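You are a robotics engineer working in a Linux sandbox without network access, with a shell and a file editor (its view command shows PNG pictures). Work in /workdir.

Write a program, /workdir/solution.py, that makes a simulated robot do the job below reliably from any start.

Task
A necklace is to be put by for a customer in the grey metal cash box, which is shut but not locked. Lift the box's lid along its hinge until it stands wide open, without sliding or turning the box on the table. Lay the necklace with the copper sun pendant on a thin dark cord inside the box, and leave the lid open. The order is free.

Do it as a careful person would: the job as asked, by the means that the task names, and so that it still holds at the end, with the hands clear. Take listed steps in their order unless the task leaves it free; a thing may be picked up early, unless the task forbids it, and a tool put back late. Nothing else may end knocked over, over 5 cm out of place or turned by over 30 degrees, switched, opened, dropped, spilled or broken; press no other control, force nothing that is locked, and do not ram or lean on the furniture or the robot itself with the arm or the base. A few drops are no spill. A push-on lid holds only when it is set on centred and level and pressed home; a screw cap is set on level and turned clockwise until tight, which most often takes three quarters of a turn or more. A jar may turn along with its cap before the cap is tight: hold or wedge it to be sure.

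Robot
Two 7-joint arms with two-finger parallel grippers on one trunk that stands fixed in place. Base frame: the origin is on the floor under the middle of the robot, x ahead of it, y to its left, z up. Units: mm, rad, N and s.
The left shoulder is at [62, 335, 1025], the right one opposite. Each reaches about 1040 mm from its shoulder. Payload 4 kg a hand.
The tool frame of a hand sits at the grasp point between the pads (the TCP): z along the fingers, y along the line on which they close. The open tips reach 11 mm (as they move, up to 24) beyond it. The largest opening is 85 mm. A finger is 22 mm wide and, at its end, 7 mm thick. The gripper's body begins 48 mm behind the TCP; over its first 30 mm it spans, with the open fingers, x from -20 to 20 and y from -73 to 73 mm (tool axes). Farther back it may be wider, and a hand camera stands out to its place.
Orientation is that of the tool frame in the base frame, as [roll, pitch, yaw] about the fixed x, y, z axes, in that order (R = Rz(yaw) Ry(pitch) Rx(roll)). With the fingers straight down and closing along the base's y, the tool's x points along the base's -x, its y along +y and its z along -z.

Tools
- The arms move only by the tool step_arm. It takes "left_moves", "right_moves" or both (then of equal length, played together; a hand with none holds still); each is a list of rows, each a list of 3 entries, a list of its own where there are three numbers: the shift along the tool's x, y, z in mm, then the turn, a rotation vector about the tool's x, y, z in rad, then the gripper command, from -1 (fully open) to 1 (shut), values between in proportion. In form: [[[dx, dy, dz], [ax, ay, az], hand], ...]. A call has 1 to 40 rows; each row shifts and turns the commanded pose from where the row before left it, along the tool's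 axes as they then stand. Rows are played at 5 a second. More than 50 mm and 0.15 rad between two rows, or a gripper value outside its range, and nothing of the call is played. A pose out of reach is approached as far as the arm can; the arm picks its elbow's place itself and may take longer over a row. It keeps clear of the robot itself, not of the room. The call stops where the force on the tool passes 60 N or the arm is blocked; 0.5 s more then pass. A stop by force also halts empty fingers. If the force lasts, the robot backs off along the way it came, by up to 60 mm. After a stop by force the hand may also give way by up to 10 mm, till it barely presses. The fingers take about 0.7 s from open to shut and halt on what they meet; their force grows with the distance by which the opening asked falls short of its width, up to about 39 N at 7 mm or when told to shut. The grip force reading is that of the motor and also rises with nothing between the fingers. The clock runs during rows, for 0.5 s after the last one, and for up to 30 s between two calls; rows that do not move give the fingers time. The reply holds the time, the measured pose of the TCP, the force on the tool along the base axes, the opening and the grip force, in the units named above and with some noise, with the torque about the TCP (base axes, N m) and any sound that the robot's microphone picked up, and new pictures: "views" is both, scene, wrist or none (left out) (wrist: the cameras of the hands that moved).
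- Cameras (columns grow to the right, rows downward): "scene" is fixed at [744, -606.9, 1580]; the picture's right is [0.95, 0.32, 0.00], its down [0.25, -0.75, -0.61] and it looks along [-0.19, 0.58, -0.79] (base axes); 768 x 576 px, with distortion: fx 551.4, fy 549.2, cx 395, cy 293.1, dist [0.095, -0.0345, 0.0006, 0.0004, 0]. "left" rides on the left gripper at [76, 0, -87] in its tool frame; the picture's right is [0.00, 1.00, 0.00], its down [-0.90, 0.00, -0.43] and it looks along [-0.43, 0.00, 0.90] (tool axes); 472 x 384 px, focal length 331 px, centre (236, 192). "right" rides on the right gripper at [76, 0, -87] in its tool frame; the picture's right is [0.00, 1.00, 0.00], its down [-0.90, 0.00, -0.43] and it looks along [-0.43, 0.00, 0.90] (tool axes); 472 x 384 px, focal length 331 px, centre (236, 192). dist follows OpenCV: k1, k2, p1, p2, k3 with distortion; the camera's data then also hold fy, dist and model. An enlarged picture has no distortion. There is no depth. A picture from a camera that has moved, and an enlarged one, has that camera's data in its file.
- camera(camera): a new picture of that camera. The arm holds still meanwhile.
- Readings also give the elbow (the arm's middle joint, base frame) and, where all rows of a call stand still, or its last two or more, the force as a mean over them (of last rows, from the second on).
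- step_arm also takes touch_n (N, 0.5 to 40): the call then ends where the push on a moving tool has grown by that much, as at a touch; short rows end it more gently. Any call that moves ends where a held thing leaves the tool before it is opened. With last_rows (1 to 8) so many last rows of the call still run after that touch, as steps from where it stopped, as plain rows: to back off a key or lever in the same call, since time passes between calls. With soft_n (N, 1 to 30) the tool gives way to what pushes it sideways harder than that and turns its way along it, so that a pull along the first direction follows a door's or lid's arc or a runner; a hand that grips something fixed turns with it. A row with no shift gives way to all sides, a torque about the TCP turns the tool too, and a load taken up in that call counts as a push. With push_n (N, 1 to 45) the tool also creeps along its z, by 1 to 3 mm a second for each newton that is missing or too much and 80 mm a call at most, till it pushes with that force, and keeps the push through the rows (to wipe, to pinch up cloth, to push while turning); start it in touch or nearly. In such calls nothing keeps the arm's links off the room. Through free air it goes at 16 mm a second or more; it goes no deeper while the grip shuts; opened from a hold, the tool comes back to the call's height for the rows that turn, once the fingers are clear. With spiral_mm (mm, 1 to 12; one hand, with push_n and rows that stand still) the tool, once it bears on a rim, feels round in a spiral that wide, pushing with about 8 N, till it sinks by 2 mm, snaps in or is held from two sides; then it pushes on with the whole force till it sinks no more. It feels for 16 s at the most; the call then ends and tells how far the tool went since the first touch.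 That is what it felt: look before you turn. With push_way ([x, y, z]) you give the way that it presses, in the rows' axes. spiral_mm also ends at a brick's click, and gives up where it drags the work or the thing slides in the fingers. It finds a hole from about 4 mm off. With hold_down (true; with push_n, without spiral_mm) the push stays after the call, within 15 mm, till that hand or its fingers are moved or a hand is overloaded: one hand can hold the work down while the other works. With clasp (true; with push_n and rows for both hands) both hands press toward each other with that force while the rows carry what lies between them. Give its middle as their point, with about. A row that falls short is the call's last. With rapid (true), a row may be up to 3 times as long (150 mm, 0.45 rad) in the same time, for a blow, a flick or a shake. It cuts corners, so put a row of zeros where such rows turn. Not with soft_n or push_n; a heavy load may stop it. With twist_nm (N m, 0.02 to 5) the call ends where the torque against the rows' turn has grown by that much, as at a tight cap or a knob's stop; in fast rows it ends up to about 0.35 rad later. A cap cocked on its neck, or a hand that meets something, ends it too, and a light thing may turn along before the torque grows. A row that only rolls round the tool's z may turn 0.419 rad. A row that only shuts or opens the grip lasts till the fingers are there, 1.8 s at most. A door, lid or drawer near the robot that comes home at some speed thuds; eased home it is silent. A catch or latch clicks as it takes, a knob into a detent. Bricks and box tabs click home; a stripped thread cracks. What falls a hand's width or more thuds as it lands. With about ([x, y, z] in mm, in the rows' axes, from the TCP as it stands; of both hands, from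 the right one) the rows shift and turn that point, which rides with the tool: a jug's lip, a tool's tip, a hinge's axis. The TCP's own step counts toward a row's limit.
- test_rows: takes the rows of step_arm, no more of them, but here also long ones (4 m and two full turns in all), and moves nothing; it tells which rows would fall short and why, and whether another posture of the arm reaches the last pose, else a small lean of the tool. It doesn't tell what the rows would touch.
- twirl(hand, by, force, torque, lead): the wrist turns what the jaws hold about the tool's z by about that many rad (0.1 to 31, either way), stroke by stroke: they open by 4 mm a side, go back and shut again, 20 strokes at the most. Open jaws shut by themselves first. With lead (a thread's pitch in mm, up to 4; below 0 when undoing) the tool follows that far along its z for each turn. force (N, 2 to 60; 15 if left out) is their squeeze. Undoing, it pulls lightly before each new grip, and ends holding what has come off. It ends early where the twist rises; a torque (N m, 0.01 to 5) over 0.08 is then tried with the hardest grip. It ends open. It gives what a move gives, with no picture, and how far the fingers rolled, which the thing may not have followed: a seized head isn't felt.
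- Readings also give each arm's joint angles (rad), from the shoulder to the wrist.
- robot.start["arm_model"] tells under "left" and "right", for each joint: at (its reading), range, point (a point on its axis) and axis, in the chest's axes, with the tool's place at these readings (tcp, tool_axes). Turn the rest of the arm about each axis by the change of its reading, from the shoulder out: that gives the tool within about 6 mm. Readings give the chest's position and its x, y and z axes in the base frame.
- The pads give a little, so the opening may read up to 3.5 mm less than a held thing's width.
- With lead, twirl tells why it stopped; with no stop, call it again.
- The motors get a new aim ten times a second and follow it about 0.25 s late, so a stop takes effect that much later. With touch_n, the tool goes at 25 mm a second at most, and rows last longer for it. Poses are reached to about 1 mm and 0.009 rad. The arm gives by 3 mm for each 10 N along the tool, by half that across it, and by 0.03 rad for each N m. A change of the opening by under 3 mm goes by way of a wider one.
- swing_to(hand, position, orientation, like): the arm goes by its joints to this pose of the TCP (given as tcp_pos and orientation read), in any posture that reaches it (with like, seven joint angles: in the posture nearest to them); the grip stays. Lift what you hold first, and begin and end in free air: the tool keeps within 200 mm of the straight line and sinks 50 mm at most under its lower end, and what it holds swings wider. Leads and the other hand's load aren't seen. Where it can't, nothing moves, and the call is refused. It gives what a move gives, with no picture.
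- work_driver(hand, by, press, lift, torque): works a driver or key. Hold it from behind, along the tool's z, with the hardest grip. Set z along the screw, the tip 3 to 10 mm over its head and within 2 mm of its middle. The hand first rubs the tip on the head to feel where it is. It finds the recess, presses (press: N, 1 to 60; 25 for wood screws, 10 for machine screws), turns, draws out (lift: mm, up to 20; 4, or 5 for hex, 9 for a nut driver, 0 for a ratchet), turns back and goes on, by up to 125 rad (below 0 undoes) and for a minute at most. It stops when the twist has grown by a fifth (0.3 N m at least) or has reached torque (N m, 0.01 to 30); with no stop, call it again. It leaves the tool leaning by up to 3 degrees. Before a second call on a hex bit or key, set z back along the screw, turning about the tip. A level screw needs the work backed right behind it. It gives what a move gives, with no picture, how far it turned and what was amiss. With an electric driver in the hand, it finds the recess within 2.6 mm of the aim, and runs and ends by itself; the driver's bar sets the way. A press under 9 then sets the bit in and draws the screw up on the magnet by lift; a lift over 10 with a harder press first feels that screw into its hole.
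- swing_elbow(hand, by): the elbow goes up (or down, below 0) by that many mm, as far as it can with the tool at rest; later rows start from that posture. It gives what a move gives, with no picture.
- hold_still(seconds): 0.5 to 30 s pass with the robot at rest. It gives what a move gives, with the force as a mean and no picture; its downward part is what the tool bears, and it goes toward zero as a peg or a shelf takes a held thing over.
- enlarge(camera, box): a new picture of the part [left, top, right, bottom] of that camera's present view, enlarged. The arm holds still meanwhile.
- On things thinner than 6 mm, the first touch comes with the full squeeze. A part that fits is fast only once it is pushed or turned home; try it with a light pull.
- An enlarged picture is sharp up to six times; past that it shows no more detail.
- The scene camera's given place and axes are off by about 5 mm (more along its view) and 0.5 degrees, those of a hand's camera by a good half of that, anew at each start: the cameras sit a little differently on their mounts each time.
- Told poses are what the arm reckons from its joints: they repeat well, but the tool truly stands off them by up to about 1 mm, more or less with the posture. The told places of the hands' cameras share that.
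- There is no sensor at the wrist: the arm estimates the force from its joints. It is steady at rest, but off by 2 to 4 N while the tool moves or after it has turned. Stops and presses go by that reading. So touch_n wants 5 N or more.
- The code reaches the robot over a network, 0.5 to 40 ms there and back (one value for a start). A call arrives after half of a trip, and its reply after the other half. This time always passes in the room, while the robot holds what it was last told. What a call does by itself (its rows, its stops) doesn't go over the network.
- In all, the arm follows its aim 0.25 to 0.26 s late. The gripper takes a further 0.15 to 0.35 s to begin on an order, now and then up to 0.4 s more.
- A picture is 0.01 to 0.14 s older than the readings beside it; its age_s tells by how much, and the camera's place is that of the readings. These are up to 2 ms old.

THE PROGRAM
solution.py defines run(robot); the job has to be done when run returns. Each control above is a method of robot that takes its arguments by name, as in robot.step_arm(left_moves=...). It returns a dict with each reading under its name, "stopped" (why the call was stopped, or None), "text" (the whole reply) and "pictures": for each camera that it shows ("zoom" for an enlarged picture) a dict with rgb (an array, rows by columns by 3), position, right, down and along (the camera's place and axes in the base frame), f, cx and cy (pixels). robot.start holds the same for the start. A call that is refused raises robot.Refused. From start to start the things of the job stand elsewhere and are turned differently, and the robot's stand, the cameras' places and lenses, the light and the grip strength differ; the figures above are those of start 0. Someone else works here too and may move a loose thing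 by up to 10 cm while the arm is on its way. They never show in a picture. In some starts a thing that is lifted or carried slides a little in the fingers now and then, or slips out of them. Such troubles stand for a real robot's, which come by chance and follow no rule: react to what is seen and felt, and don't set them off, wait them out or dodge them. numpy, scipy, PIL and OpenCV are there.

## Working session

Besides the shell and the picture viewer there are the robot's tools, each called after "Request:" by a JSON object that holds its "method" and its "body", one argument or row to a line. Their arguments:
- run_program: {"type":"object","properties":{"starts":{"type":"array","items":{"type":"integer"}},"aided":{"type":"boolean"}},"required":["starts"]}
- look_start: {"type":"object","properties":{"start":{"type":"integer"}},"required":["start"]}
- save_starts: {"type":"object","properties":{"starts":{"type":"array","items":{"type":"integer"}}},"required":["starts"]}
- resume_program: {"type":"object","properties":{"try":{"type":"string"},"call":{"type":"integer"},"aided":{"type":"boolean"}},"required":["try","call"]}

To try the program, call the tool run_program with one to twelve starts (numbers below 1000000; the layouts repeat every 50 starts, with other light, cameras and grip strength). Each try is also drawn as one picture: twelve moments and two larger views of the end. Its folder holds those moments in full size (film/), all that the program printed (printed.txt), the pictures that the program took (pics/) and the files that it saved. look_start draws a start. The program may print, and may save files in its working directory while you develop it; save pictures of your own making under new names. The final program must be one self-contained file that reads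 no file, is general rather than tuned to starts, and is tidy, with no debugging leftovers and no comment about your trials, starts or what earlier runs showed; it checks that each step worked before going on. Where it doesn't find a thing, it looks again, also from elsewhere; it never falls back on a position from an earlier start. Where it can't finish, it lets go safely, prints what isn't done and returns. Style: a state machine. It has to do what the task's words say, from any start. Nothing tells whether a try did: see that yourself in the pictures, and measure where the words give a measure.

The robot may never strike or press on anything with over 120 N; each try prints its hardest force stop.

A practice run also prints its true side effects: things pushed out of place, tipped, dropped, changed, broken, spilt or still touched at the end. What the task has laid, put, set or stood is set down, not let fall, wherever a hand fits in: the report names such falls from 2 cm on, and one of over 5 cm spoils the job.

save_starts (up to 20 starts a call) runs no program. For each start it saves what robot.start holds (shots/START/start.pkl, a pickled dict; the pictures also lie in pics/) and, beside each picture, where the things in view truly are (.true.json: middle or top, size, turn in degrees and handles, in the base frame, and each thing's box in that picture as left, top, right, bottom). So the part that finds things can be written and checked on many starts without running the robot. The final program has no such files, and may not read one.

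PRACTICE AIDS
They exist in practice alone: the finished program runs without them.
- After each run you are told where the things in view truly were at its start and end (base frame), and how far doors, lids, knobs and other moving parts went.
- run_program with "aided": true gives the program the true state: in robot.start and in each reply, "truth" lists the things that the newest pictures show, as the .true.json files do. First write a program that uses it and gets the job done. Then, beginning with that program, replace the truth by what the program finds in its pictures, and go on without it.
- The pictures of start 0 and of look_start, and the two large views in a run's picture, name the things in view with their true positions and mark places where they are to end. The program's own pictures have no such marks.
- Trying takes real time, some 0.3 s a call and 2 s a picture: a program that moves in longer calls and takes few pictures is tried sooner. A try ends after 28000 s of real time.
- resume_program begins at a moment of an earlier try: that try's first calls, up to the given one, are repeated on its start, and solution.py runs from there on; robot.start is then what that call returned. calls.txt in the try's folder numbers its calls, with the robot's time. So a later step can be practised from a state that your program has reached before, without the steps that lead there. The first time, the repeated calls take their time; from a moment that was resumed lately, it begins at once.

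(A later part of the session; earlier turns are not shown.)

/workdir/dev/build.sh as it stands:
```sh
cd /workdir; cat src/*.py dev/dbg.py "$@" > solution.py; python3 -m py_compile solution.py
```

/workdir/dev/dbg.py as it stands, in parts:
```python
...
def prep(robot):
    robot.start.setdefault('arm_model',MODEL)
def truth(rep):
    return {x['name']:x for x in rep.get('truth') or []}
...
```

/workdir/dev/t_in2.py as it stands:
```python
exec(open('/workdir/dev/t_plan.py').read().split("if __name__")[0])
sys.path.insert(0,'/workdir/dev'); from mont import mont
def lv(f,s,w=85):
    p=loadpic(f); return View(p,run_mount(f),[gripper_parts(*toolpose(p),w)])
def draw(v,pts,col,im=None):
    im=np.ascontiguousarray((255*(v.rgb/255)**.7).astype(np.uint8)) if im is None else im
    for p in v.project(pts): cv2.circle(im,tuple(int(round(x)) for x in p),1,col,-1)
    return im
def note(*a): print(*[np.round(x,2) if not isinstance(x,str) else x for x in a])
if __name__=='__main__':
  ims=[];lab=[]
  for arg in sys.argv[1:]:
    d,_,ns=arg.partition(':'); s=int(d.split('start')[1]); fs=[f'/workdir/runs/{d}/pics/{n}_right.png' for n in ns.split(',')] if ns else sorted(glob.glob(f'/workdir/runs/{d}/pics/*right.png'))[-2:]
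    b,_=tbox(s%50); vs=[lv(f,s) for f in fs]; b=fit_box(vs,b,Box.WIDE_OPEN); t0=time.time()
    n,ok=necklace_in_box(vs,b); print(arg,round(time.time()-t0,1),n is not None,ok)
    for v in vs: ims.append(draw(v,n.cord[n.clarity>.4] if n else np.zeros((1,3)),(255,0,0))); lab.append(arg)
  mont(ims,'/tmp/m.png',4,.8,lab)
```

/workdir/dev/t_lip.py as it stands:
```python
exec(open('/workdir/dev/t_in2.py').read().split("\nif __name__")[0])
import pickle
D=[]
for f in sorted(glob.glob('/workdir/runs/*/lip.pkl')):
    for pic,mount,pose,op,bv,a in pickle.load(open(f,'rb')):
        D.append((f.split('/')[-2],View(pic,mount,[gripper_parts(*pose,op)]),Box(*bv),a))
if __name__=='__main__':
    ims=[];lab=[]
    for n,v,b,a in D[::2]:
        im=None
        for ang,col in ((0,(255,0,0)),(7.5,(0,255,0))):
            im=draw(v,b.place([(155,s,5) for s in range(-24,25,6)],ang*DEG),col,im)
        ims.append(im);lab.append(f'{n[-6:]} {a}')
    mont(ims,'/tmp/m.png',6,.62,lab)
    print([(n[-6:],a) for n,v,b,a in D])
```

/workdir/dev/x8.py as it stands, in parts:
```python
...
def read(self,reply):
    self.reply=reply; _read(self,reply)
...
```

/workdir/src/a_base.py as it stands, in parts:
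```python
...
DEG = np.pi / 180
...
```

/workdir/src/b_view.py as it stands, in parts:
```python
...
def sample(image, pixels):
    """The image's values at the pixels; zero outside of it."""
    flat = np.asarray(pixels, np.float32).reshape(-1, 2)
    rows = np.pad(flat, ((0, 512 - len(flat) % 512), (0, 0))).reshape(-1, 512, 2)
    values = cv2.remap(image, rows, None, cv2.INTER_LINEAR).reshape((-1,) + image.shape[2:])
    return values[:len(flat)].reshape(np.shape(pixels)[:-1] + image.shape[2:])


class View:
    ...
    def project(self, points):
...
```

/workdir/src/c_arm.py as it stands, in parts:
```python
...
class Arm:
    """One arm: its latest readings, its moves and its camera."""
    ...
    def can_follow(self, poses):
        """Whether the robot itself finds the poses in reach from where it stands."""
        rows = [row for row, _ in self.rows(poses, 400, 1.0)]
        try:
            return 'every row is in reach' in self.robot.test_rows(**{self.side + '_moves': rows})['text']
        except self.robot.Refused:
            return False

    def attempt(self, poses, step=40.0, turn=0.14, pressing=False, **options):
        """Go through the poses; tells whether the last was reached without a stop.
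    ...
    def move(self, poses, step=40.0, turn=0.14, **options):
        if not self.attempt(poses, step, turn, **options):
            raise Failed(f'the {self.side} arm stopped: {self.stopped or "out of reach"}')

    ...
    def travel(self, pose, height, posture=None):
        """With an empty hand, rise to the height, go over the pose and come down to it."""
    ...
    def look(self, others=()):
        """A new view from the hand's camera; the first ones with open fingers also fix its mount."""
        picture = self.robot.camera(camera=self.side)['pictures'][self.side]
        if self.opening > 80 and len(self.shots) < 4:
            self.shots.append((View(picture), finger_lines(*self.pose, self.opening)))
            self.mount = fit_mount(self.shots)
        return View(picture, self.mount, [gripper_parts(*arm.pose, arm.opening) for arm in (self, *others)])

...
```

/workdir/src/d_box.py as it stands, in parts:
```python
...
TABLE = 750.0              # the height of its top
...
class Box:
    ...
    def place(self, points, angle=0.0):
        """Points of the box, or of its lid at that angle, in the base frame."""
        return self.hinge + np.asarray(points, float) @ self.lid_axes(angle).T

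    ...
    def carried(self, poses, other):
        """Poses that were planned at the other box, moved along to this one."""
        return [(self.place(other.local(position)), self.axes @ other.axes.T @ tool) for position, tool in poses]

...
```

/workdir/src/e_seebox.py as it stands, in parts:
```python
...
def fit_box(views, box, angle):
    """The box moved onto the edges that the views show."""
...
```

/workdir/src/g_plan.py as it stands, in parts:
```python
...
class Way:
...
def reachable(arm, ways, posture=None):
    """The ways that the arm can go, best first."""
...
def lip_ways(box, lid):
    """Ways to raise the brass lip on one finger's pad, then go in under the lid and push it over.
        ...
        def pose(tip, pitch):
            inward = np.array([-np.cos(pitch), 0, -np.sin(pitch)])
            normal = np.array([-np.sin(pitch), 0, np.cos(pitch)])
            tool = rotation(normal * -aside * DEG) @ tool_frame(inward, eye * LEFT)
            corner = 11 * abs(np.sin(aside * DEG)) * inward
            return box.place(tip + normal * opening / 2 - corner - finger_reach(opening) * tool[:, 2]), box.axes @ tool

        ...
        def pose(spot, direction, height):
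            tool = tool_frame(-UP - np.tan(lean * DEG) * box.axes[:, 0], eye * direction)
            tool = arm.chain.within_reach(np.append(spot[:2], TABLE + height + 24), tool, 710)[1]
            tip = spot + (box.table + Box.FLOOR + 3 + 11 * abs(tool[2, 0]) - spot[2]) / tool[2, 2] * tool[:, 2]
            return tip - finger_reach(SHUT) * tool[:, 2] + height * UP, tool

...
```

View /tmp/m.png

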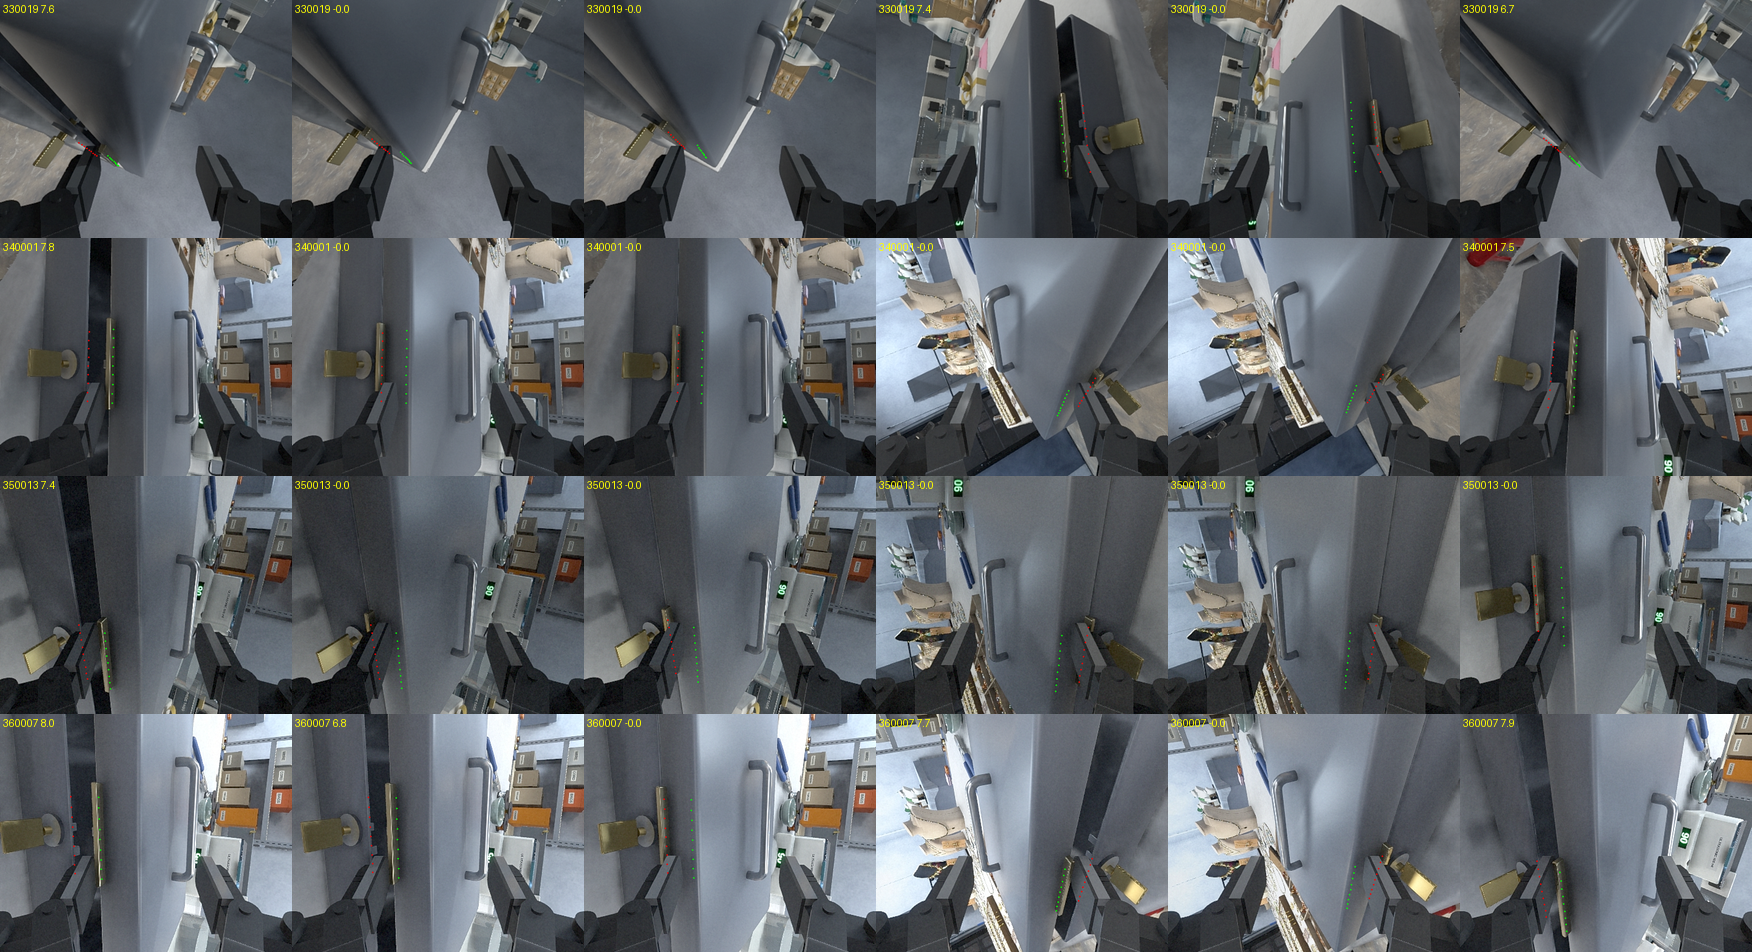

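```bash
cd /workdir; cat > /tmp/a.py <<'EOF'
exec(open('/workdir/dev/t_lip.py').read().split("\nif __name__")[0])
np.set_printoptions(suppress=True,precision=2,linewidth=200)
for n,v,b,a in D:
    yellow = v.log[..., 1] - v.log[..., 2] - 0.5 * np.abs(v.log[..., 0] - v.log[..., 1] - 0.1)
    yellow=cv2.GaussianBlur(yellow,(0,0),1.)
    out=[]
    for ang in np.arange(4,13.1,.75):
        P=b.place([(156,s,4) for s in range(-24,25,3)],ang*DEG); px=v.project(P); fr=sample(v.free,px)>.99
        out.append(np.median(sample(yellow,px)[fr]) if fr.sum()>3 else np.nan)
    print(n[-6:],f'{a:4.1f}',np.round(np.array(out)*100))
EOF
python3 /tmp/a.py
```

```text
330019  7.6 [ nan  nan -10.  -7.  -3.   0.   1.  -3.  -6. -15. -17. -17. -17.]
330019  7.5 [ nan  nan  -6.  -5.  -2.   1.   2.  -4.  -9. -16. -17. -17. -17.]
330019 -0.0 [ nan  nan -10. -12. -15. -16. -17. -18. -18. -18. -18. -16. -12.]
330019 -0.0 [ nan -10. -14. -16. -16. -17. -17. -17. -17. -17. -17. -16. -11.]
330019 -0.0 [-15. -16. -16. -17. -17. -17. -17. -18. -18. -18. -17. -16. -11.]
330019  7.9 [-15. -14. -15. -12.  19.  21.  14.   3. -13. -16. -16. -18. -18.]
330019  7.4 [-15. -16. -14.  10.  26.  16.  10. -10. -15. -16. -17. -18. -18.]
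330019 -0.0 [-12. -14. -15. -16. -16. -17. -19. -18. -18. -20. -20. -20. -20.]
330019 -0.0 [-12. -13. -14. -16. -16. -17. -19. -18. -17. -20. -20. -20. -20.]
330019 -0.0 [-12. -13. -15. -16. -16. -17. -19. -17. -18. -19. -20. -20. -20.]
330019  6.7 [ nan -12. -11. -10.  -8.  -5. -13. -15. -15. -15. -15. -15. -16.]
330019 -0.0 [ -7.  -8. -10. -12. -15. -17. -17. -17. -18. -17. -17. -16.  -9.]
340001  7.8 [-24. -23. -22.  18.  22.  14.   3. -13. -14. -15. -16. -17. -17.]
340001  7.2 [-24. -22.  -4.  26.  16.  11.  -8. -13. -14. -15. -16. -17. -17.]
340001 -0.0 [-12. -13. -13. -14. -14. -16. -17. -19. -21. -21. -21. -22. -21.]
340001 -0.0 [-12. -13. -13. -14. -14. -15. -17. -18. -20. -21. -21. -21. -21.]
340001 -0.0 [-12. -13. -14. -14. -14. -16. -17. -19. -21. -21. -21. -21. -22.]
340001  7.5 [ nan  nan  -6.   4.   1.   5.   6.   1.  -7. -11. -15. -17. -19.]
340001 -0.0 [ nan  nan  -8. -11. -13. -13. -16. -21. -23. -21. -21. -21. -21.]
340001 -0.0 [ nan  nan  -8. -10. -12. -14. -16. -19. -21. -21. -21. -21. -21.]
340001 -0.0 [ nan  -6.  -8. -10. -13. -15. -18. -21. -22. -20. -21. -20. -21.]
340001 -0.0 [ -4.  -6.  -9. -11. -13. -15. -18. -21. -22. -21. -20. -21. -21.]
340001  7.5 [-23. -23. -14.  21.  16.   9.  -5. -14. -14. -15. -16. -17. -17.]
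340001 -0.0 [-12. -13. -14. -14. -15. -16. -18. -21. -22. -22. -22. -22. -22.]
350013  7.4 [ nan -13. -12.   7.  20.  19.  12.  -2.  -9. -11. -12. -13. -12.]
350013 -0.0 [ nan -10. -11. -11. -12. -13. -14. -15. -12. -17. -17. -17. -17.]
350013 -0.0 [ nan -11. -11. -12. -13. -13. -14. -15. -13. -16. -18. -17. -17.]
350013 -0.0 [-10. -10. -12. -12. -13. -13. -14. -14. -12. -17. -17. -17. -17.]
350013 -0.0 [-11. -11. -12. -13. -13. -13. -14. -15. -13. -17. -17. -17. -17.]
350013  6.5 [ nan  -6.  16.  16.  12.   8.  -8. -12. -14. -14. -16. -16. -16.]
350013 -0.0 [ nan -12. -13. -16. -15. -15. -16. -16. -17. -18. -18. -19. -19.]
350013 -0.0 [-10. -11. -13. -15. -15. -15. -16. -16. -17. -18. -19. -19. -19.]
350013 -0.0 [ -9. -11. -13. -15. -14. -15. -16. -16. -17. -18. -19. -19. -19.]
350013 -0.0 [-12. -12. -14. -14. -14. -15. -16. -17. -17. -18. -19. -19. -19.]
350013 -0.0 [ -8.  -9. -11. -11. -12. -14. -13. -15. -14. -15. -18. -18. -18.]
350013 -0.0 [-10. -11. -12. -12. -12. -13. -14. -14. -12. -17. -18. -18. -18.]
360007  8.0 [-25. -25. -22.  -8.  25.  14.   8.  -8. -15. -17. -17. -18. -19.]
360007  7.5 [-25. -25. -21.  18.  21.  10.   4. -15. -16. -16. -17. -18. -19.]
360007  6.8 [-23. -22.  10.  25.  13.   6. -13. -16. -16. -17. -18. -18. -19.]
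360007 -0.0 [-14. -15. -16. -16. -17. -18. -20. -19. -21. -22. -22. -22. -22.]
360007 -0.0 [-15. -15. -16. -16. -17. -18. -21. -19. -21. -22. -22. -22. -22.]
360007  8.1 [ nan -20. -20.   5.  16.  12.   6.  -1. -13. -13. -15. -17. -19.]
360007  7.7 [ nan -20.   0.  17.  13.   8.   2. -10. -13. -14. -17. -18. -19.]
360007  7.3 [-22. -21.   9.  17.  13.   6.  -2. -11. -13. -15. -17. -18. -19.]
360007 -0.0 [ nan -11. -13. -14. -16. -18. -20. -22. -16. -19. -19. -19. -19.]
360007 -0.0 [ -9. -11. -13. -14. -17. -18. -21. -21. -16. -19. -19. -20. -20.]
360007  7.9 [-17. -16. -18.   2.  19.  13.   7.   5.  -5. -10. -12. -13. -14.]
360007 -0.0 [-10. -11. -12. -13. -14. -15. -16. -19. -22. -23. -23. -23. -23.]
```

```bash
cd /workdir; ls runs/069_start330019; head -c 1500 runs/069_start330019/calls.txt; cat runs/069_start330019/printed.txt | head -20; ls runs | tail -12; cat runs/068*/printed.txt | head -40; cat dev/x7.py
```

```text
calls.txt
film
film.png
lip.pkl
pics
printed.txt
solution.py
1 0.1 s camera
2 0.3 s camera
3 0.4 s camera
4 0.6 s camera
5 2.4 s step_arm
6 9.8 s swing_to
7 10.6 s step_arm
8 11.5 s step_arm
9 21.9 s swing_to
10 22.7 s step_arm
11 23.4 s step_arm
12 23.5 s camera
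13 29.0 s swing_to
14 30.2 s step_arm
15 31.6 s step_arm
16 31.6 s camera
17 31.6 s camera
18 31.7 s test_rows
19 33.1 s step_arm
20 36.6 s step_arm
21 36.6 s camera
22 39.0 s step_arm
23 39.7 s step_arm
24 43.3 s step_arm
25 43.3 s camera
26 45.7 s step_arm
27 46.4 s step_arm
28 50.0 s step_arm
29 50.0 s camera
30 52.3 s step_arm
31 53.1 s step_arm
32 56.6 s step_arm
33 56.7 s camera
34 59.0 s step_arm
35 59.8 s step_arm
36 63.3 s step_arm
37 63.3 s camera
38 65.7 s step_arm
39 66.6 s step_arm
40 68.1 s step_arm
41 74.5 s swing_to
42 75.2 s step_arm
43 76.6 s step_arm
44 76.6 s camera
45 76.7 s camera
46 76.7 s test_rows
47 78.1 s step_arm
48 81.6 s step_arm
49 81.6 s camera
50 84.0 s step_arm
51 84.7 s step_arm
52 88.3 s step_arm
53 88.3 s camera
54 90.7 s step_arm
55 91.4 s step_arm
56 95.0 s step_arm
57 95.0 s camera
58 97.3 s step_arm
59 98.1 s step_arm
60 101.6 s step_arm
61 101.7 s camera
62 104.0 s step_arm
63 104.8 s step_arm
64 108.3 s step_arm
65 108.3 s camera
66 110.7 s step_arm
67 111.8 s step_arm
68 113.3 s step_arm
69 120.1 s swing_to
70 120.8 s step_arm
71 122.2 s step_arm
72 122.2 s camera
73 122.3 s camera
74 122.3 s test_rows
75 123.7 s step_arm
76 127.2 s step_arm
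77 127.2 s camera
78 129.6 s step_arm
79 130.3 s step_arm
80 133.9 s step_arm
81 133.9 s cameway 1.95 [-0.6  0.7 -0.3] [-0.6 -0.7 -0.3] err [ 1.2 -2.8] | 0: 7.6 60.8 | 1.5: 7.5 60.8 | 3: -0.0 60.4 | 4.5: -0.0 60.4 | 7: -0.0 60.4 
way 1.95 [-0.6  0.7 -0.3] [0.6 0.7 0.3] err [ 1.2 -2.5] | 0: 7.9 60.8 | 1.5: 7.4 60.8 | 3: -0.0 60.4 | 4.5: -0.0 60.4 | 7: -0.0 60.4 
way 2.2 [-0.5  0.7 -0.5] [-0.5 -0.7 -0.5] err [ 2.2 -2.6] | 0: 6.7 60.8 | 7: -0.0 60.4 
067_start220033
067_start280012
067_start290014
067_start300004
067_start310023
067_start320011
067_start330019
068_start330019
069_start330019
069_start340001
069_start350013
069_start360007
[550.1, -315.9, 860.3] [1.964, 0.36, 0.801] [-1.8, 0.4, -1.5] None None
def run(robot):
    s=robot.start
    print(s['right_tcp_pos'],s['right_orientation'],s['right_force'],s.get('heard'),s['stopped'])
    robot.camera(camera='right')
```

```bash
cd /workdir; cat > dev/x9.py <<'EOF'
import pickle
_read=Arm.read
def read(self,reply):
    self.reply=reply; _read(self,reply)
Arm.read=read
class T(Job):
    def approach_lid(self):
        arm=self.right; ways=reachable(arm,lip_ways(self.box,0.)); data=[]
        def state():
            r=self.robot.camera(camera='right'); t=truth(r); l=t.get('lid of the cash box',{})
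            return r['pictures']['right'],[v for v in l.values() if isinstance(v,(int,float))][0],l
        def F():
            arm.attempt([arm.aim]*3,pressing=True)
            return np.array(arm.reply['right_force'])@self.box.axes
        for n,way in enumerate(ways[:2]):
            arm.width=way.opening; arm.travel(way.poses[0],TABLE+250,way.posture)
            l=state()[2]; c=(np.array(l['pivot'])+76*self.box.axes[:,0]+l['handles'][0])/2
            box=fit_box([self.look(arm),self.box_view],self.box,0.); poses=box.carried(way.poses,self.box)
            if not arm.can_follow(poses): continue
            print('way',round(way.rank,2),'err',np.round(((box.middle-c)@box.axes)[:2],1))
            for out in (6,-1):
                P=[(p+out*box.axes[:,0],R) for p,R in poses]
                arm.move(P[1:2],step=15); arm.move(P[2:3],step=4,pressing=True); f0=F(); pic0=state()[0]; pose0=arm.pose
                arm.move(P[3:8],step=4,pressing=True); f1=F()
                pic,a,_=state(); print(f'   {out}: lid {a} w {arm.opening}',f0,f1)
                data.append((pic,arm.mount,arm.pose,arm.opening,box.values,a))
                arm.move(P[6:0:-1],step=6)
            if n==1:
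              for out in (5,4,3,2,1,0,-1,-2,-3,-4):
                arm.move([(poses[2][0]+out*box.axes[:,0],poses[2][1])],step=4,pressing=True); f=F()
                print('     ',out,f,'lag %.1f'%((arm.pose[0]-arm.aim[0])@box.axes[:,0]),'box %.1f'%((np.array(state()[2]['pivot'])-l['pivot'])@box.axes[:,0]))
            arm.move(poses[1::-1])
        pickle.dump(data,open('lip.pkl','wb')); self.laid=True; self.lid=2
        print(arm.reply['text'][:900])
def run(robot):
    prep(robot); T(robot).run()
EOF
sh dev/build.sh dev/x9.py
```

```text
(no output)
```

Request:
{"method": "run_program", "body": {
  "starts": [330019,350013,370008],
  "aided": true
}}

```text
start 330019: the program ran to its end; ended at 102 s after 89 calls; force stops 0; side effects: none; picture: runs/070_start330019/film.png
truly, at the start (base frame, mm): lid of the cash box middle [624.0, -358.0, 828.0], turned to -0.0 degrees (shut 0.0, open 100.0); copper sun necklace middle [691.0, 284.0, 753.0], turned -90.0 degrees; cash box middle [620.0, -358.0, 777.0], turned -94.0 degrees; malachite sun pendant middle [585.0, 28.0, 758.0], turned -90.0 degrees; lapis sun pendant middle [585.0, -27.0, 758.0], turned -90.0 degrees; turquoise shell pendant middle [580.0, 82.0, 757.0], turned -90.0 degrees; linen liner middle [602.0, -2.0, 754.0], turned -90.0 degrees; drop charm middle [577.0, 113.0, 756.0], turned -90.0 degrees; cash box key middle [553.0, -361.0, 785.0], turned to 90.0 degrees (shut 0.0, open 90.0); dolphin charm middle [586.0, 103.0, 756.0], turned -90.0 degrees; green stone pendant middle [581.0, 135.0, 759.0], turned -90.0 degrees; shell charm middle [602.0, 98.0, 756.0], turned -90.0 degrees; garnet sun pendant middle [625.0, 0.0, 758.0], turned -90.0 degrees; linen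 liner middle [602.0, 100.0, 753.0], turned -90.0 degrees; copper sun charm middle [616.0, 85.0, 758.0], turned -90.0 degrees; fish bead middle [626.0, 62.0, 757.0], turned -90.0 degrees
truly, at the end (base frame, mm): lid of the cash box middle [624.0, -358.0, 828.0], turned to -0.0 degrees (shut 0.0, open 100.0); copper sun necklace middle [691.0, 284.0, 753.0], turned -90.0 degrees; cash box middle [620.0, -358.0, 777.0], turned -94.0 degrees; cash box key middle [553.0, -361.0, 785.0], turned to 90.0 degrees (shut 0.0, open 90.0); oval hoop earring middle [688.0, 328.0, 752.0], turned -90.0 degrees; oval hoop earring middle [691.0, 309.0, 752.0], turned -90.0 degrees; large hoop earring middle [691.0, 363.0, 751.0], turned -90.0 degrees; oblong hoop earring middle [723.0, 329.0, 751.0], turned -90.0 degrees; thick hoop earring middle [726.0, 360.0, 752.0], turned -90.0 degrees; oblong hoop earring middle [726.0, 314.0, 751.0], turned -90.0 degrees; thick hoop earring middle [719.0, 380.0, 752.0], turned -90.0 degrees; wire heart earring middle [634.0, 318.0, 753.0], turned -90.0 degrees; large hoop earring middle [692.0, 387.0, 751.0], turned -90.0 degrees; wire heart earring middle [633.0, 353.0, 752.0], turned -90.0 degrees; round hoop earring middle [751.0, 358.0, 752.0], turned -90.0 degrees; round hoop earring middle [746.0, 375.0, 752.0], turned -90.0 degrees
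truly, parts that move: lid of the cash box turns from 0 (shut) to 100 (open) degrees: -0 at the start, -0 to 8 on the way, -0 at the end; cash box key turns from 0 (shut) to 90 (open) degrees: 90 at the start, 90 to 90 on the way, 90 at the end
way 1.95 err [ 1.2 -2.4]
   6: lid -0.0 w 60.4 [ 0.2 -1.1  0.2] [ 0.2 -0.7  0.5]
   -1: lid 7.9 w 60.8 [-1.2 -0.8  0.3] [ 2.6 -1.6 -2.7]
way 1.95 err [ 1.2 -2.2]
   6: lid -0.0 w 60.4 [ 0.9  1.  -1.6] [ 0.9 -0.  -1.1]
   -1: lid 8.0 w 60.8 [ 0.8 -0.5 -0.5] [ 2.8 -0.  -2.5]
      5 [ 1.  -0.4 -0.8] lag 0.0 box 0.0
      4 [ 0.8 -0.6 -0.7] lag 0.2 box 0.0
      3 [ 1.1 -0.8 -0.4] lag 0.6 box 0.0
      2 [ 0.6 -0.7 -0.4] lag 0.3 box 0.0
      1 [ 0.2 -0.9 -0.4] lag -0.1 box 0.0
      0 [ 0.  -0.8 -0.5] lag 0.9 box 0.0
      -1 [ 0.8 -0.4 -0.1] lag 0.5 box 0.0
      -2 [ 0.1 -0.1  0.1] lag 0.0 box 0.0
      -3 [ 0.1 -0.1  0.4] lag 1.0 box 0.0
      -4 [2.5 0.2 0.1] lag 1.1 box 0.0
time: 102.3
left_tcp_pos: [693.3, 334.8, 1059.3]
left_orientation: [3.14, -0.448, 0.002]
left_force: [0.7, 1.3, -3.3]
left_torque: [-0.14, -0.25, -0.15]
left_opening: 85.2
left_grasp_force: 0.0
left_joint angles: [-0.012, 0.471, 0.0, 1.297, -0.009, 0.927, 0.016]
left_elbow: [250.8, 338.1, 1400.0]
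right_tcp_pos: [502.7, -319.5, 878.2]
right_orientation: [-1.965, -0.358, -2.342]
right_force: [-0.2, 0.0, -1.0]
right_torque: [-0.27, -0.04, 0.24]
right_opening: 60.4
right_grasp_force: 0.1
right_joint angles: [1.534, 1.401, 1.318, 2.183, -0.284, 0.278, -2.571]
right_elbow: [86.1, 84.9, 1090.0]
right joints allow a turn about the tool's z of: [1.396, -6.283]
chest position: [-0.0, 0.2, 1024.7]
chest axes: [[1.0, 0.0, 0.0], [0.0, 1.0, 0.0], [0.0, 0.0, 1.0]]

start 350013: the program ran to its end; ended at 94 s after 89 calls; force stops 0; side effects: none; picture: runs/070_start350013/film.png
truly, at the start (base frame, mm): lid of the cash box middle [747.0, -358.0, 828.0], turned to -0.0 degrees (shut 0.0, open 100.0); copper sun necklace middle [791.0, 284.0, 753.0], turned -90.0 degrees; cash box middle [744.0, -360.0, 777.0], turned -58.0 degrees; cash box key middle [691.0, -401.0, 785.0], turned to 90.0 degrees (shut 0.0, open 90.0); turquoise shell pendant middle [680.0, 82.0, 757.0], turned -90.0 degrees; malachite sun pendant middle [685.0, 28.0, 758.0], turned -90.0 degrees; drop charm middle [677.0, 113.0, 756.0], turned -90.0 degrees; dolphin charm middle [686.0, 103.0, 756.0], turned -90.0 degrees; green stone pendant middle [681.0, 135.0, 759.0], turned -90.0 degrees; shell charm middle [702.0, 98.0, 756.0], turned -90.0 degrees; lapis sun pendant middle [685.0, -27.0, 758.0], turned -90.0 degrees; linen liner middle [702.0, 100.0, 753.0], turned -90.0 degrees; seahorse charm middle [709.0, 108.0, 758.0], turned -90.0 degrees; linen liner middle [702.0, -2.0, 754.0], turned -90.0 degrees; copper sun charm middle [716.0, 85.0, 758.0], turned -90.0 degrees; fish bead middle [726.0, 62.0, 757.0], turned -90.0 degrees
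truly, at the end (base frame, mm): lid of the cash box middle [748.0, -357.0, 828.0], turned to -0.0 degrees (shut 0.0, open 100.0); copper sun necklace middle [791.0, 284.0, 753.0], turned -90.0 degrees; cash box middle [745.0, -359.0, 777.0], turned -58.0 degrees; cash box key middle [692.0, -401.0, 785.0], turned to 90.0 degrees (shut 0.0, open 90.0); garnet wrapped pendant middle [926.0, -491.0, 754.0], turned -90.0 degrees; rose quartz wrapped pendant middle [920.0, -520.0, 754.0], turned -90.0 degrees; turquoise wrapped pendant middle [922.0, -373.0, 754.0], turned -90.0 degrees; beaded ring earring middle [684.0, 328.0, 752.0], turned -90.0 degrees; beaded ring earring middle [683.0, 355.0, 752.0], turned -90.0 degrees; wire heart earring middle [734.0, 318.0, 753.0], turned -90.0 degrees; wire heart earring middle [733.0, 353.0, 752.0], turned -90.0 degrees; fluted hoop earring middle [686.0, 410.0, 751.0], turned -90.0 degrees; rose quartz earring middle [743.0, 405.0, 754.0], turned -90.0 degrees; oval hoop earring middle [788.0, 328.0, 752.0], turned -90.0 degrees; oval hoop earring middle [791.0, 309.0, 752.0], turned -90.0 degrees; large hoop earring middle [791.0, 363.0, 751.0], turned -90.0 degrees
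truly, parts that move: lid of the cash box turns from 0 (shut) to 100 (open) degrees: -0 at the start, -0 to 7.9 on the way, -0 at the end; cash box key turns from 0 (shut) to 90 (open) degrees: 90 at the start, 90 to 90 on the way, 90 at the end
way 1.2 err [2.4 2.3]
   6: lid -0.0 w 60.3 [-0.6  1.3 -0.5] [-0.7  1.7 -0.5]
   -1: lid 7.9 w 60.3 [-0.8  1.6 -0.8] [ 0.1  1.6 -3.2]
way 1.2 err [2.6 2.6]
   6: lid -0.0 w 60.3 [-2.1  0.6 -1.5] [-0.8  0.5 -0.6]
   -1: lid 6.8 w 60.9 [-1.1  1.2  0.5] [ 1.6  1.1 -1.7]
      5 [-1.2  0.4 -0.6] lag 0.8 box -1.4
      4 [-1.2  0.7 -0.4] lag 0.6 box -1.4
      3 [-0.9  0.7 -0.4] lag 0.5 box -1.4
      2 [-1.   0.9 -0.4] lag 0.5 box -1.4
      1 [-0.8  0.5 -0.6] lag 0.5 box -1.4
      0 [-0.6  0.5 -0.4] lag 0.6 box -1.4
      -1 [-0.4  0.7 -0.5] lag 0.5 box -1.4
      -2 [-0.2  0.7 -0.7] lag 0.4 box -1.4
      -3 [-0.3  0.3 -0.8] lag 0.6 box -1.4
      -4 [-0.3  0.1 -0.9] lag 0.4 box -1.4
time: 94.2
left_tcp_pos: [689.0, 335.3, 1058.9]
left_orientation: [3.138, -0.442, -0.002]
left_force: [-4.8, -1.4, 5.7]
left_torque: [0.34, -0.09, 0.18]
left_opening: 85.3
left_grasp_force: 0.1
left_joint angles: [0.145, 0.468, 0.265, 1.312, -0.187, 0.941, 0.145]
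left_elbow: [249.8, 308.2, 1399.8]
right_tcp_pos: [655.2, -442.6, 875.0]
right_orientation: [-2.098, -0.003, -1.016]
right_force: [0.9, -1.1, -0.1]
right_torque: [0.03, 0.11, 0.41]
right_opening: 60.3
right_grasp_force: 0.1
right_joint angles: [-1.25, 1.225, -1.138, 1.84, 0.175, 0.098, -0.375]
right_elbow: [176.0, -707.0, 1173.0]
right joints allow a turn about the tool's z of: [4.014, -4.538]
chest position: [-0.2, -0.0, 1024.9]
chest axes: [[1.0, 0.0, 0.0001], [0.0, 1.0, 0.0], [-0.0001, 0.0, 1.0]]

start 370008: the program ran to its end; ended at 101 s after 90 calls; force stops 0; side effects: none; picture: runs/070_start370008/film.png
truly, at the start (base frame, mm): lid of the cash box middle [789.0, -227.0, 828.0], turned to -0.0 degrees (shut 0.0, open 100.0); copper sun necklace middle [791.0, 334.0, 753.0], turned -90.0 degrees; cash box middle [785.0, -227.0, 777.0], turned -86.0 degrees; turquoise shell pendant middle [680.0, 132.0, 757.0], turned -90.0 degrees; malachite sun pendant middle [685.0, 78.0, 758.0], turned -90.0 degrees; drop charm middle [677.0, 163.0, 756.0], turned -90.0 degrees; malachite stone charm middle [695.0, 117.0, 757.0], turned -90.0 degrees; dolphin charm middle [686.0, 153.0, 756.0], turned -90.0 degrees; lapis sun pendant middle [685.0, 23.0, 758.0], turned -90.0 degrees; green stone pendant middle [681.0, 185.0, 759.0], turned -90.0 degrees; shell charm middle [702.0, 148.0, 756.0], turned -90.0 degrees; linen liner middle [702.0, 48.0, 754.0], turned -90.0 degrees; linen liner middle [702.0, 150.0, 753.0], turned -90.0 degrees; seahorse charm middle [709.0, 158.0, 758.0], turned -90.0 degrees; copper sun charm middle [716.0, 135.0, 758.0], turned -90.0 degrees; fish bead middle [726.0, 112.0, 757.0], turned -90.0 degrees
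truly, at the end (base frame, mm): lid of the cash box middle [789.0, -227.0, 828.0], turned to -0.0 degrees (shut 0.0, open 100.0); copper sun necklace middle [791.0, 334.0, 753.0], turned -90.0 degrees; cash box middle [786.0, -227.0, 777.0], turned -86.0 degrees; cash box key middle [719.0, -239.0, 785.0], turned to 90.0 degrees (shut 0.0, open 90.0); turquoise wrapped pendant middle [922.0, -323.0, 754.0], turned -90.0 degrees; jewellery brush middle [940.0, -240.0, 767.0], turned -90.0 degrees; lapis sun pendant middle [685.0, 23.0, 758.0], turned -90.0 degrees; beaded ring earring middle [684.0, 378.0, 752.0], turned -90.0 degrees; wire heart earring middle [734.0, 368.0, 753.0], turned -90.0 degrees; copper bangle middle [697.0, 250.0, 756.0], turned -90.0 degrees; beaded ring earring middle [683.0, 405.0, 752.0], turned -90.0 degrees; linen liner middle [702.0, 252.0, 754.0], turned -90.0 degrees; wide plain copper ring middle [777.0, 251.0, 765.0], turned -90.0 degrees; wire heart earring middle [733.0, 403.0, 752.0], turned -90.0 degrees; jasper copper ring middle [790.0, 275.0, 757.0], turned -90.0 degrees; oval hoop earring middle [791.0, 359.0, 752.0], turned -90.0 degrees
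truly, parts that move: lid of the cash box turns from 0 (shut) to 100 (open) degrees: -0 at the start, -0 to 7.5 on the way, -0 at the end; cash box key turns from 0 (shut) to 90 (open) degrees: 90 at the start, 90 to 90 on the way, 90 at the end
way 1.2 err [1.2 1.5]
   6: lid -0.0 w 60.5 [ 2.1 -1.3 -1. ] [ 1.3 -1.3  0.9]
   -1: lid 7.5 w 60.9 [ 1.6 -0.2  1.1] [ 4.3 -1.3 -3.2]
way 1.41 err [1.7 1.8]
   6: lid -0.0 w 60.5 [1.6 0.4 1.7] [1.9 0.2 1.2]
   -1: lid 7.3 w 60.9 [0.9 0.6 1.6] [ 4.3 -0.3 -1. ]
      5 [2.1 0.4 2.1] lag 0.5 box 0.0
      4 [3.1 0.4 1.1] lag 0.2 box 0.0
      3 [2.3 0.3 2.3] lag -0.1 box 0.0
      2 [0.6 0.3 1.4] lag -0.1 box 0.0
      1 [ 0.6 -1.3  1.3] lag -0.2 box 0.0
      0 [ 1.2 -0.1  1.5] lag -0.0 box 0.0
      -1 [1.8 0.2 1.2] lag -0.1 box 0.0
      -2 [1.7 0.5 2.2] lag -0.3 box 0.0
      -3 [3.  0.1 2.4] lag 0.2 box 0.0
      -4 [ 4.7 -0.1  2.2] lag 0.9 box 0.0
time: 101.1
left_tcp_pos: [688.4, 334.9, 1058.2]
left_orientation: [-3.14, -0.443, -0.002]
left_force: [0.2, 2.7, 2.9]
left_torque: [-0.63, 0.83, 0.31]
left_opening: 85.3
left_grasp_force: 0.0
left_joint angles: [-0.01, 0.463, 0.003, 1.312, -0.007, 0.923, 0.017]
left_elbow: [248.1, 337.0, 1401.1]
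right_tcp_pos: [669.6, -258.1, 874.5]
right_orientation: [-2.094, -0.003, -1.508]
right_force: [-1.1, -0.1, 1.6]
right_torque: [0.08, 0.06, -0.4]
right_opening: 60.5
right_grasp_force: 0.1
right_joint angles: [0.195, 0.735, 0.052, 2.203, -0.087, -0.84, -1.587]
right_elbow: [338.0, -281.0, 1337.0]
right joints allow a turn about the tool's z of: [3.84, -6.283]
chest position: [-0.0, -0.1, 1024.8]
chest axes: [[1.0, 0.0, 0.0], [0.0, 1.0, 0.0], [0.0, 0.0, 1.0]]
```

```bash
cd /workdir; cat > /tmp/a.py <<'EOF'
exec(open('/workdir/dev/t_lip.py').read().split("\nif __name__")[0])
np.set_printoptions(suppress=True,precision=2,linewidth=200)
def ev(v,b,angle,pt,k,blur,stat):
    yellow = v.log[..., 1] - v.log[..., 2] - 0.5 * np.abs(v.log[..., 0] - v.log[..., 1] - 0.1)
    if blur: yellow=cv2.GaussianBlur(yellow,(0,0),1.)
    r=np.array([stat(sample(yellow,v.project(b.place([(pt[0],s,pt[1]) for s in range(-24,25,2)],a*DEG)))) for a in angle+np.arange(-3-k,3.1+k)*.6])
    return (r[k:-k]-np.maximum(r[:-2*k],r[2*k:])).max()
for pt in ((155,5),(156,4)):
 for k in (4,5,6):
  for blur in (0,1):
   for stat in (np.mean,np.median):
    s=np.array([ev(v,b,7.5,pt,k,blur,stat) for n,v,b,a in D]); t=np.array([a>3 for *_,a in D])
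    print(pt,k,blur,stat.__name__,np.sort(s[t])[:8]*100,np.sort(s[~t])[-4:]*100)
EOF
python3 /tmp/a.py
```

```text
(155, 5) 4 0 mean [ 3.81  5.8   6.31  8.67 15.35 17.44 23.88 23.9 ] [1.45 1.45 1.57 2.05]
(155, 5) 4 0 median [ 7.08  7.21  7.24  8.68 14.57 17.69 23.76 23.78] [1.68 2.22 2.64 2.82]
(155, 5) 4 1 mean [ 2.53  5.6   5.86  7.18 14.35 18.03 23.89 24.19] [1.17 1.33 1.39 1.4 ]
(155, 5) 4 1 median [ 5.38  6.26  6.31  8.15 12.86 17.67 24.2  24.45] [1.72 2.36 2.84 2.89]
(155, 5) 5 0 mean [ 5.9   9.69 10.14 12.7  19.56 24.99 26.01 28.37] [1.85 2.23 2.58 2.72]
(155, 5) 5 0 median [ 8.6   9.98 10.48 14.24 20.1  25.25 25.71 27.63] [2.61 2.68 2.73 5.51]
(155, 5) 5 1 mean [ 4.05  8.29  8.56 10.78 17.81 24.37 26.81 27.73] [1.43 1.79 2.13 2.68]
(155, 5) 5 1 median [ 6.6   8.23  8.98 11.26 18.62 23.93 26.7  28.07] [2.1  2.84 3.25 6.25]
(155, 5) 6 0 mean [ 6.7  11.61 12.41 15.2  22.12 26.07 28.88 29.66] [1.46 2.02 2.26 3.78]
(155, 5) 6 0 median [ 9.52 11.68 13.   15.57 22.72 25.82 28.76 28.98] [2.87 2.9  3.04 6.47]
(155, 5) 6 1 mean [ 4.83 11.31 12.04 13.06 21.92 27.47 28.73 29.12] [1.59 1.59 1.94 3.53]
(155, 5) 6 1 median [ 7.8  11.44 11.61 12.69 22.59 27.32 28.43 29.07] [2.75 2.82 3.26 6.  ]
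(156, 4) 4 0 mean [ 4.38  7.03  7.57 10.14 12.26 18.6  23.13 23.18] [1.52 1.8  2.44 4.05]
(156, 4) 4 0 median [ 6.86  7.59 10.24 10.43 10.92 18.2  23.25 23.29] [2.34 3.05 3.37 5.46]
(156, 4) 4 1 mean [ 3.59  6.16  7.21  8.47 11.94 18.98 23.92 23.95] [1.16 1.45 2.86 3.9 ]
(156, 4) 4 1 median [ 6.17  8.34  8.44  8.95 10.34 18.5  24.09 24.19] [2.73 3.35 4.09 5.65]
(156, 4) 5 0 mean [ 4.55  8.67  9.34 11.27 20.59 23.57 28.97 29.47] [2.14 2.36 3.99 4.85]
(156, 4) 5 0 median [ 7.52 10.52 11.59 11.61 21.27 23.84 29.01 29.57] [3.01 3.02 7.99 8.19]
(156, 4) 5 1 mean [ 3.72  8.51  8.7   9.78 19.83 24.25 27.   27.7 ] [1.71 1.96 4.1  4.98]
(156, 4) 5 1 median [ 7.02  9.88 10.77 10.87 20.39 24.04 27.98 28.16] [4.05 4.09 7.65 8.14]
(156, 4) 6 0 mean [ 5.15  9.52 10.02 10.24 22.98 28.07 30.75 30.81] [2.84 3.31 5.2  5.29]
(156, 4) 6 0 median [ 7.99 10.22 11.11 11.97 23.52 28.21 31.1  31.16] [3.95 4.58 7.72 8.76]
(156, 4) 6 1 mean [ 4.12  9.12  9.38  9.86 22.24 27.15 28.57 29.55] [2.09 3.34 5.22 5.24]
(156, 4) 6 1 median [ 7.54  9.73 10.82 11.24 22.75 27.19 28.96 29.52] [4.54 5.28 8.72 8.72]
```

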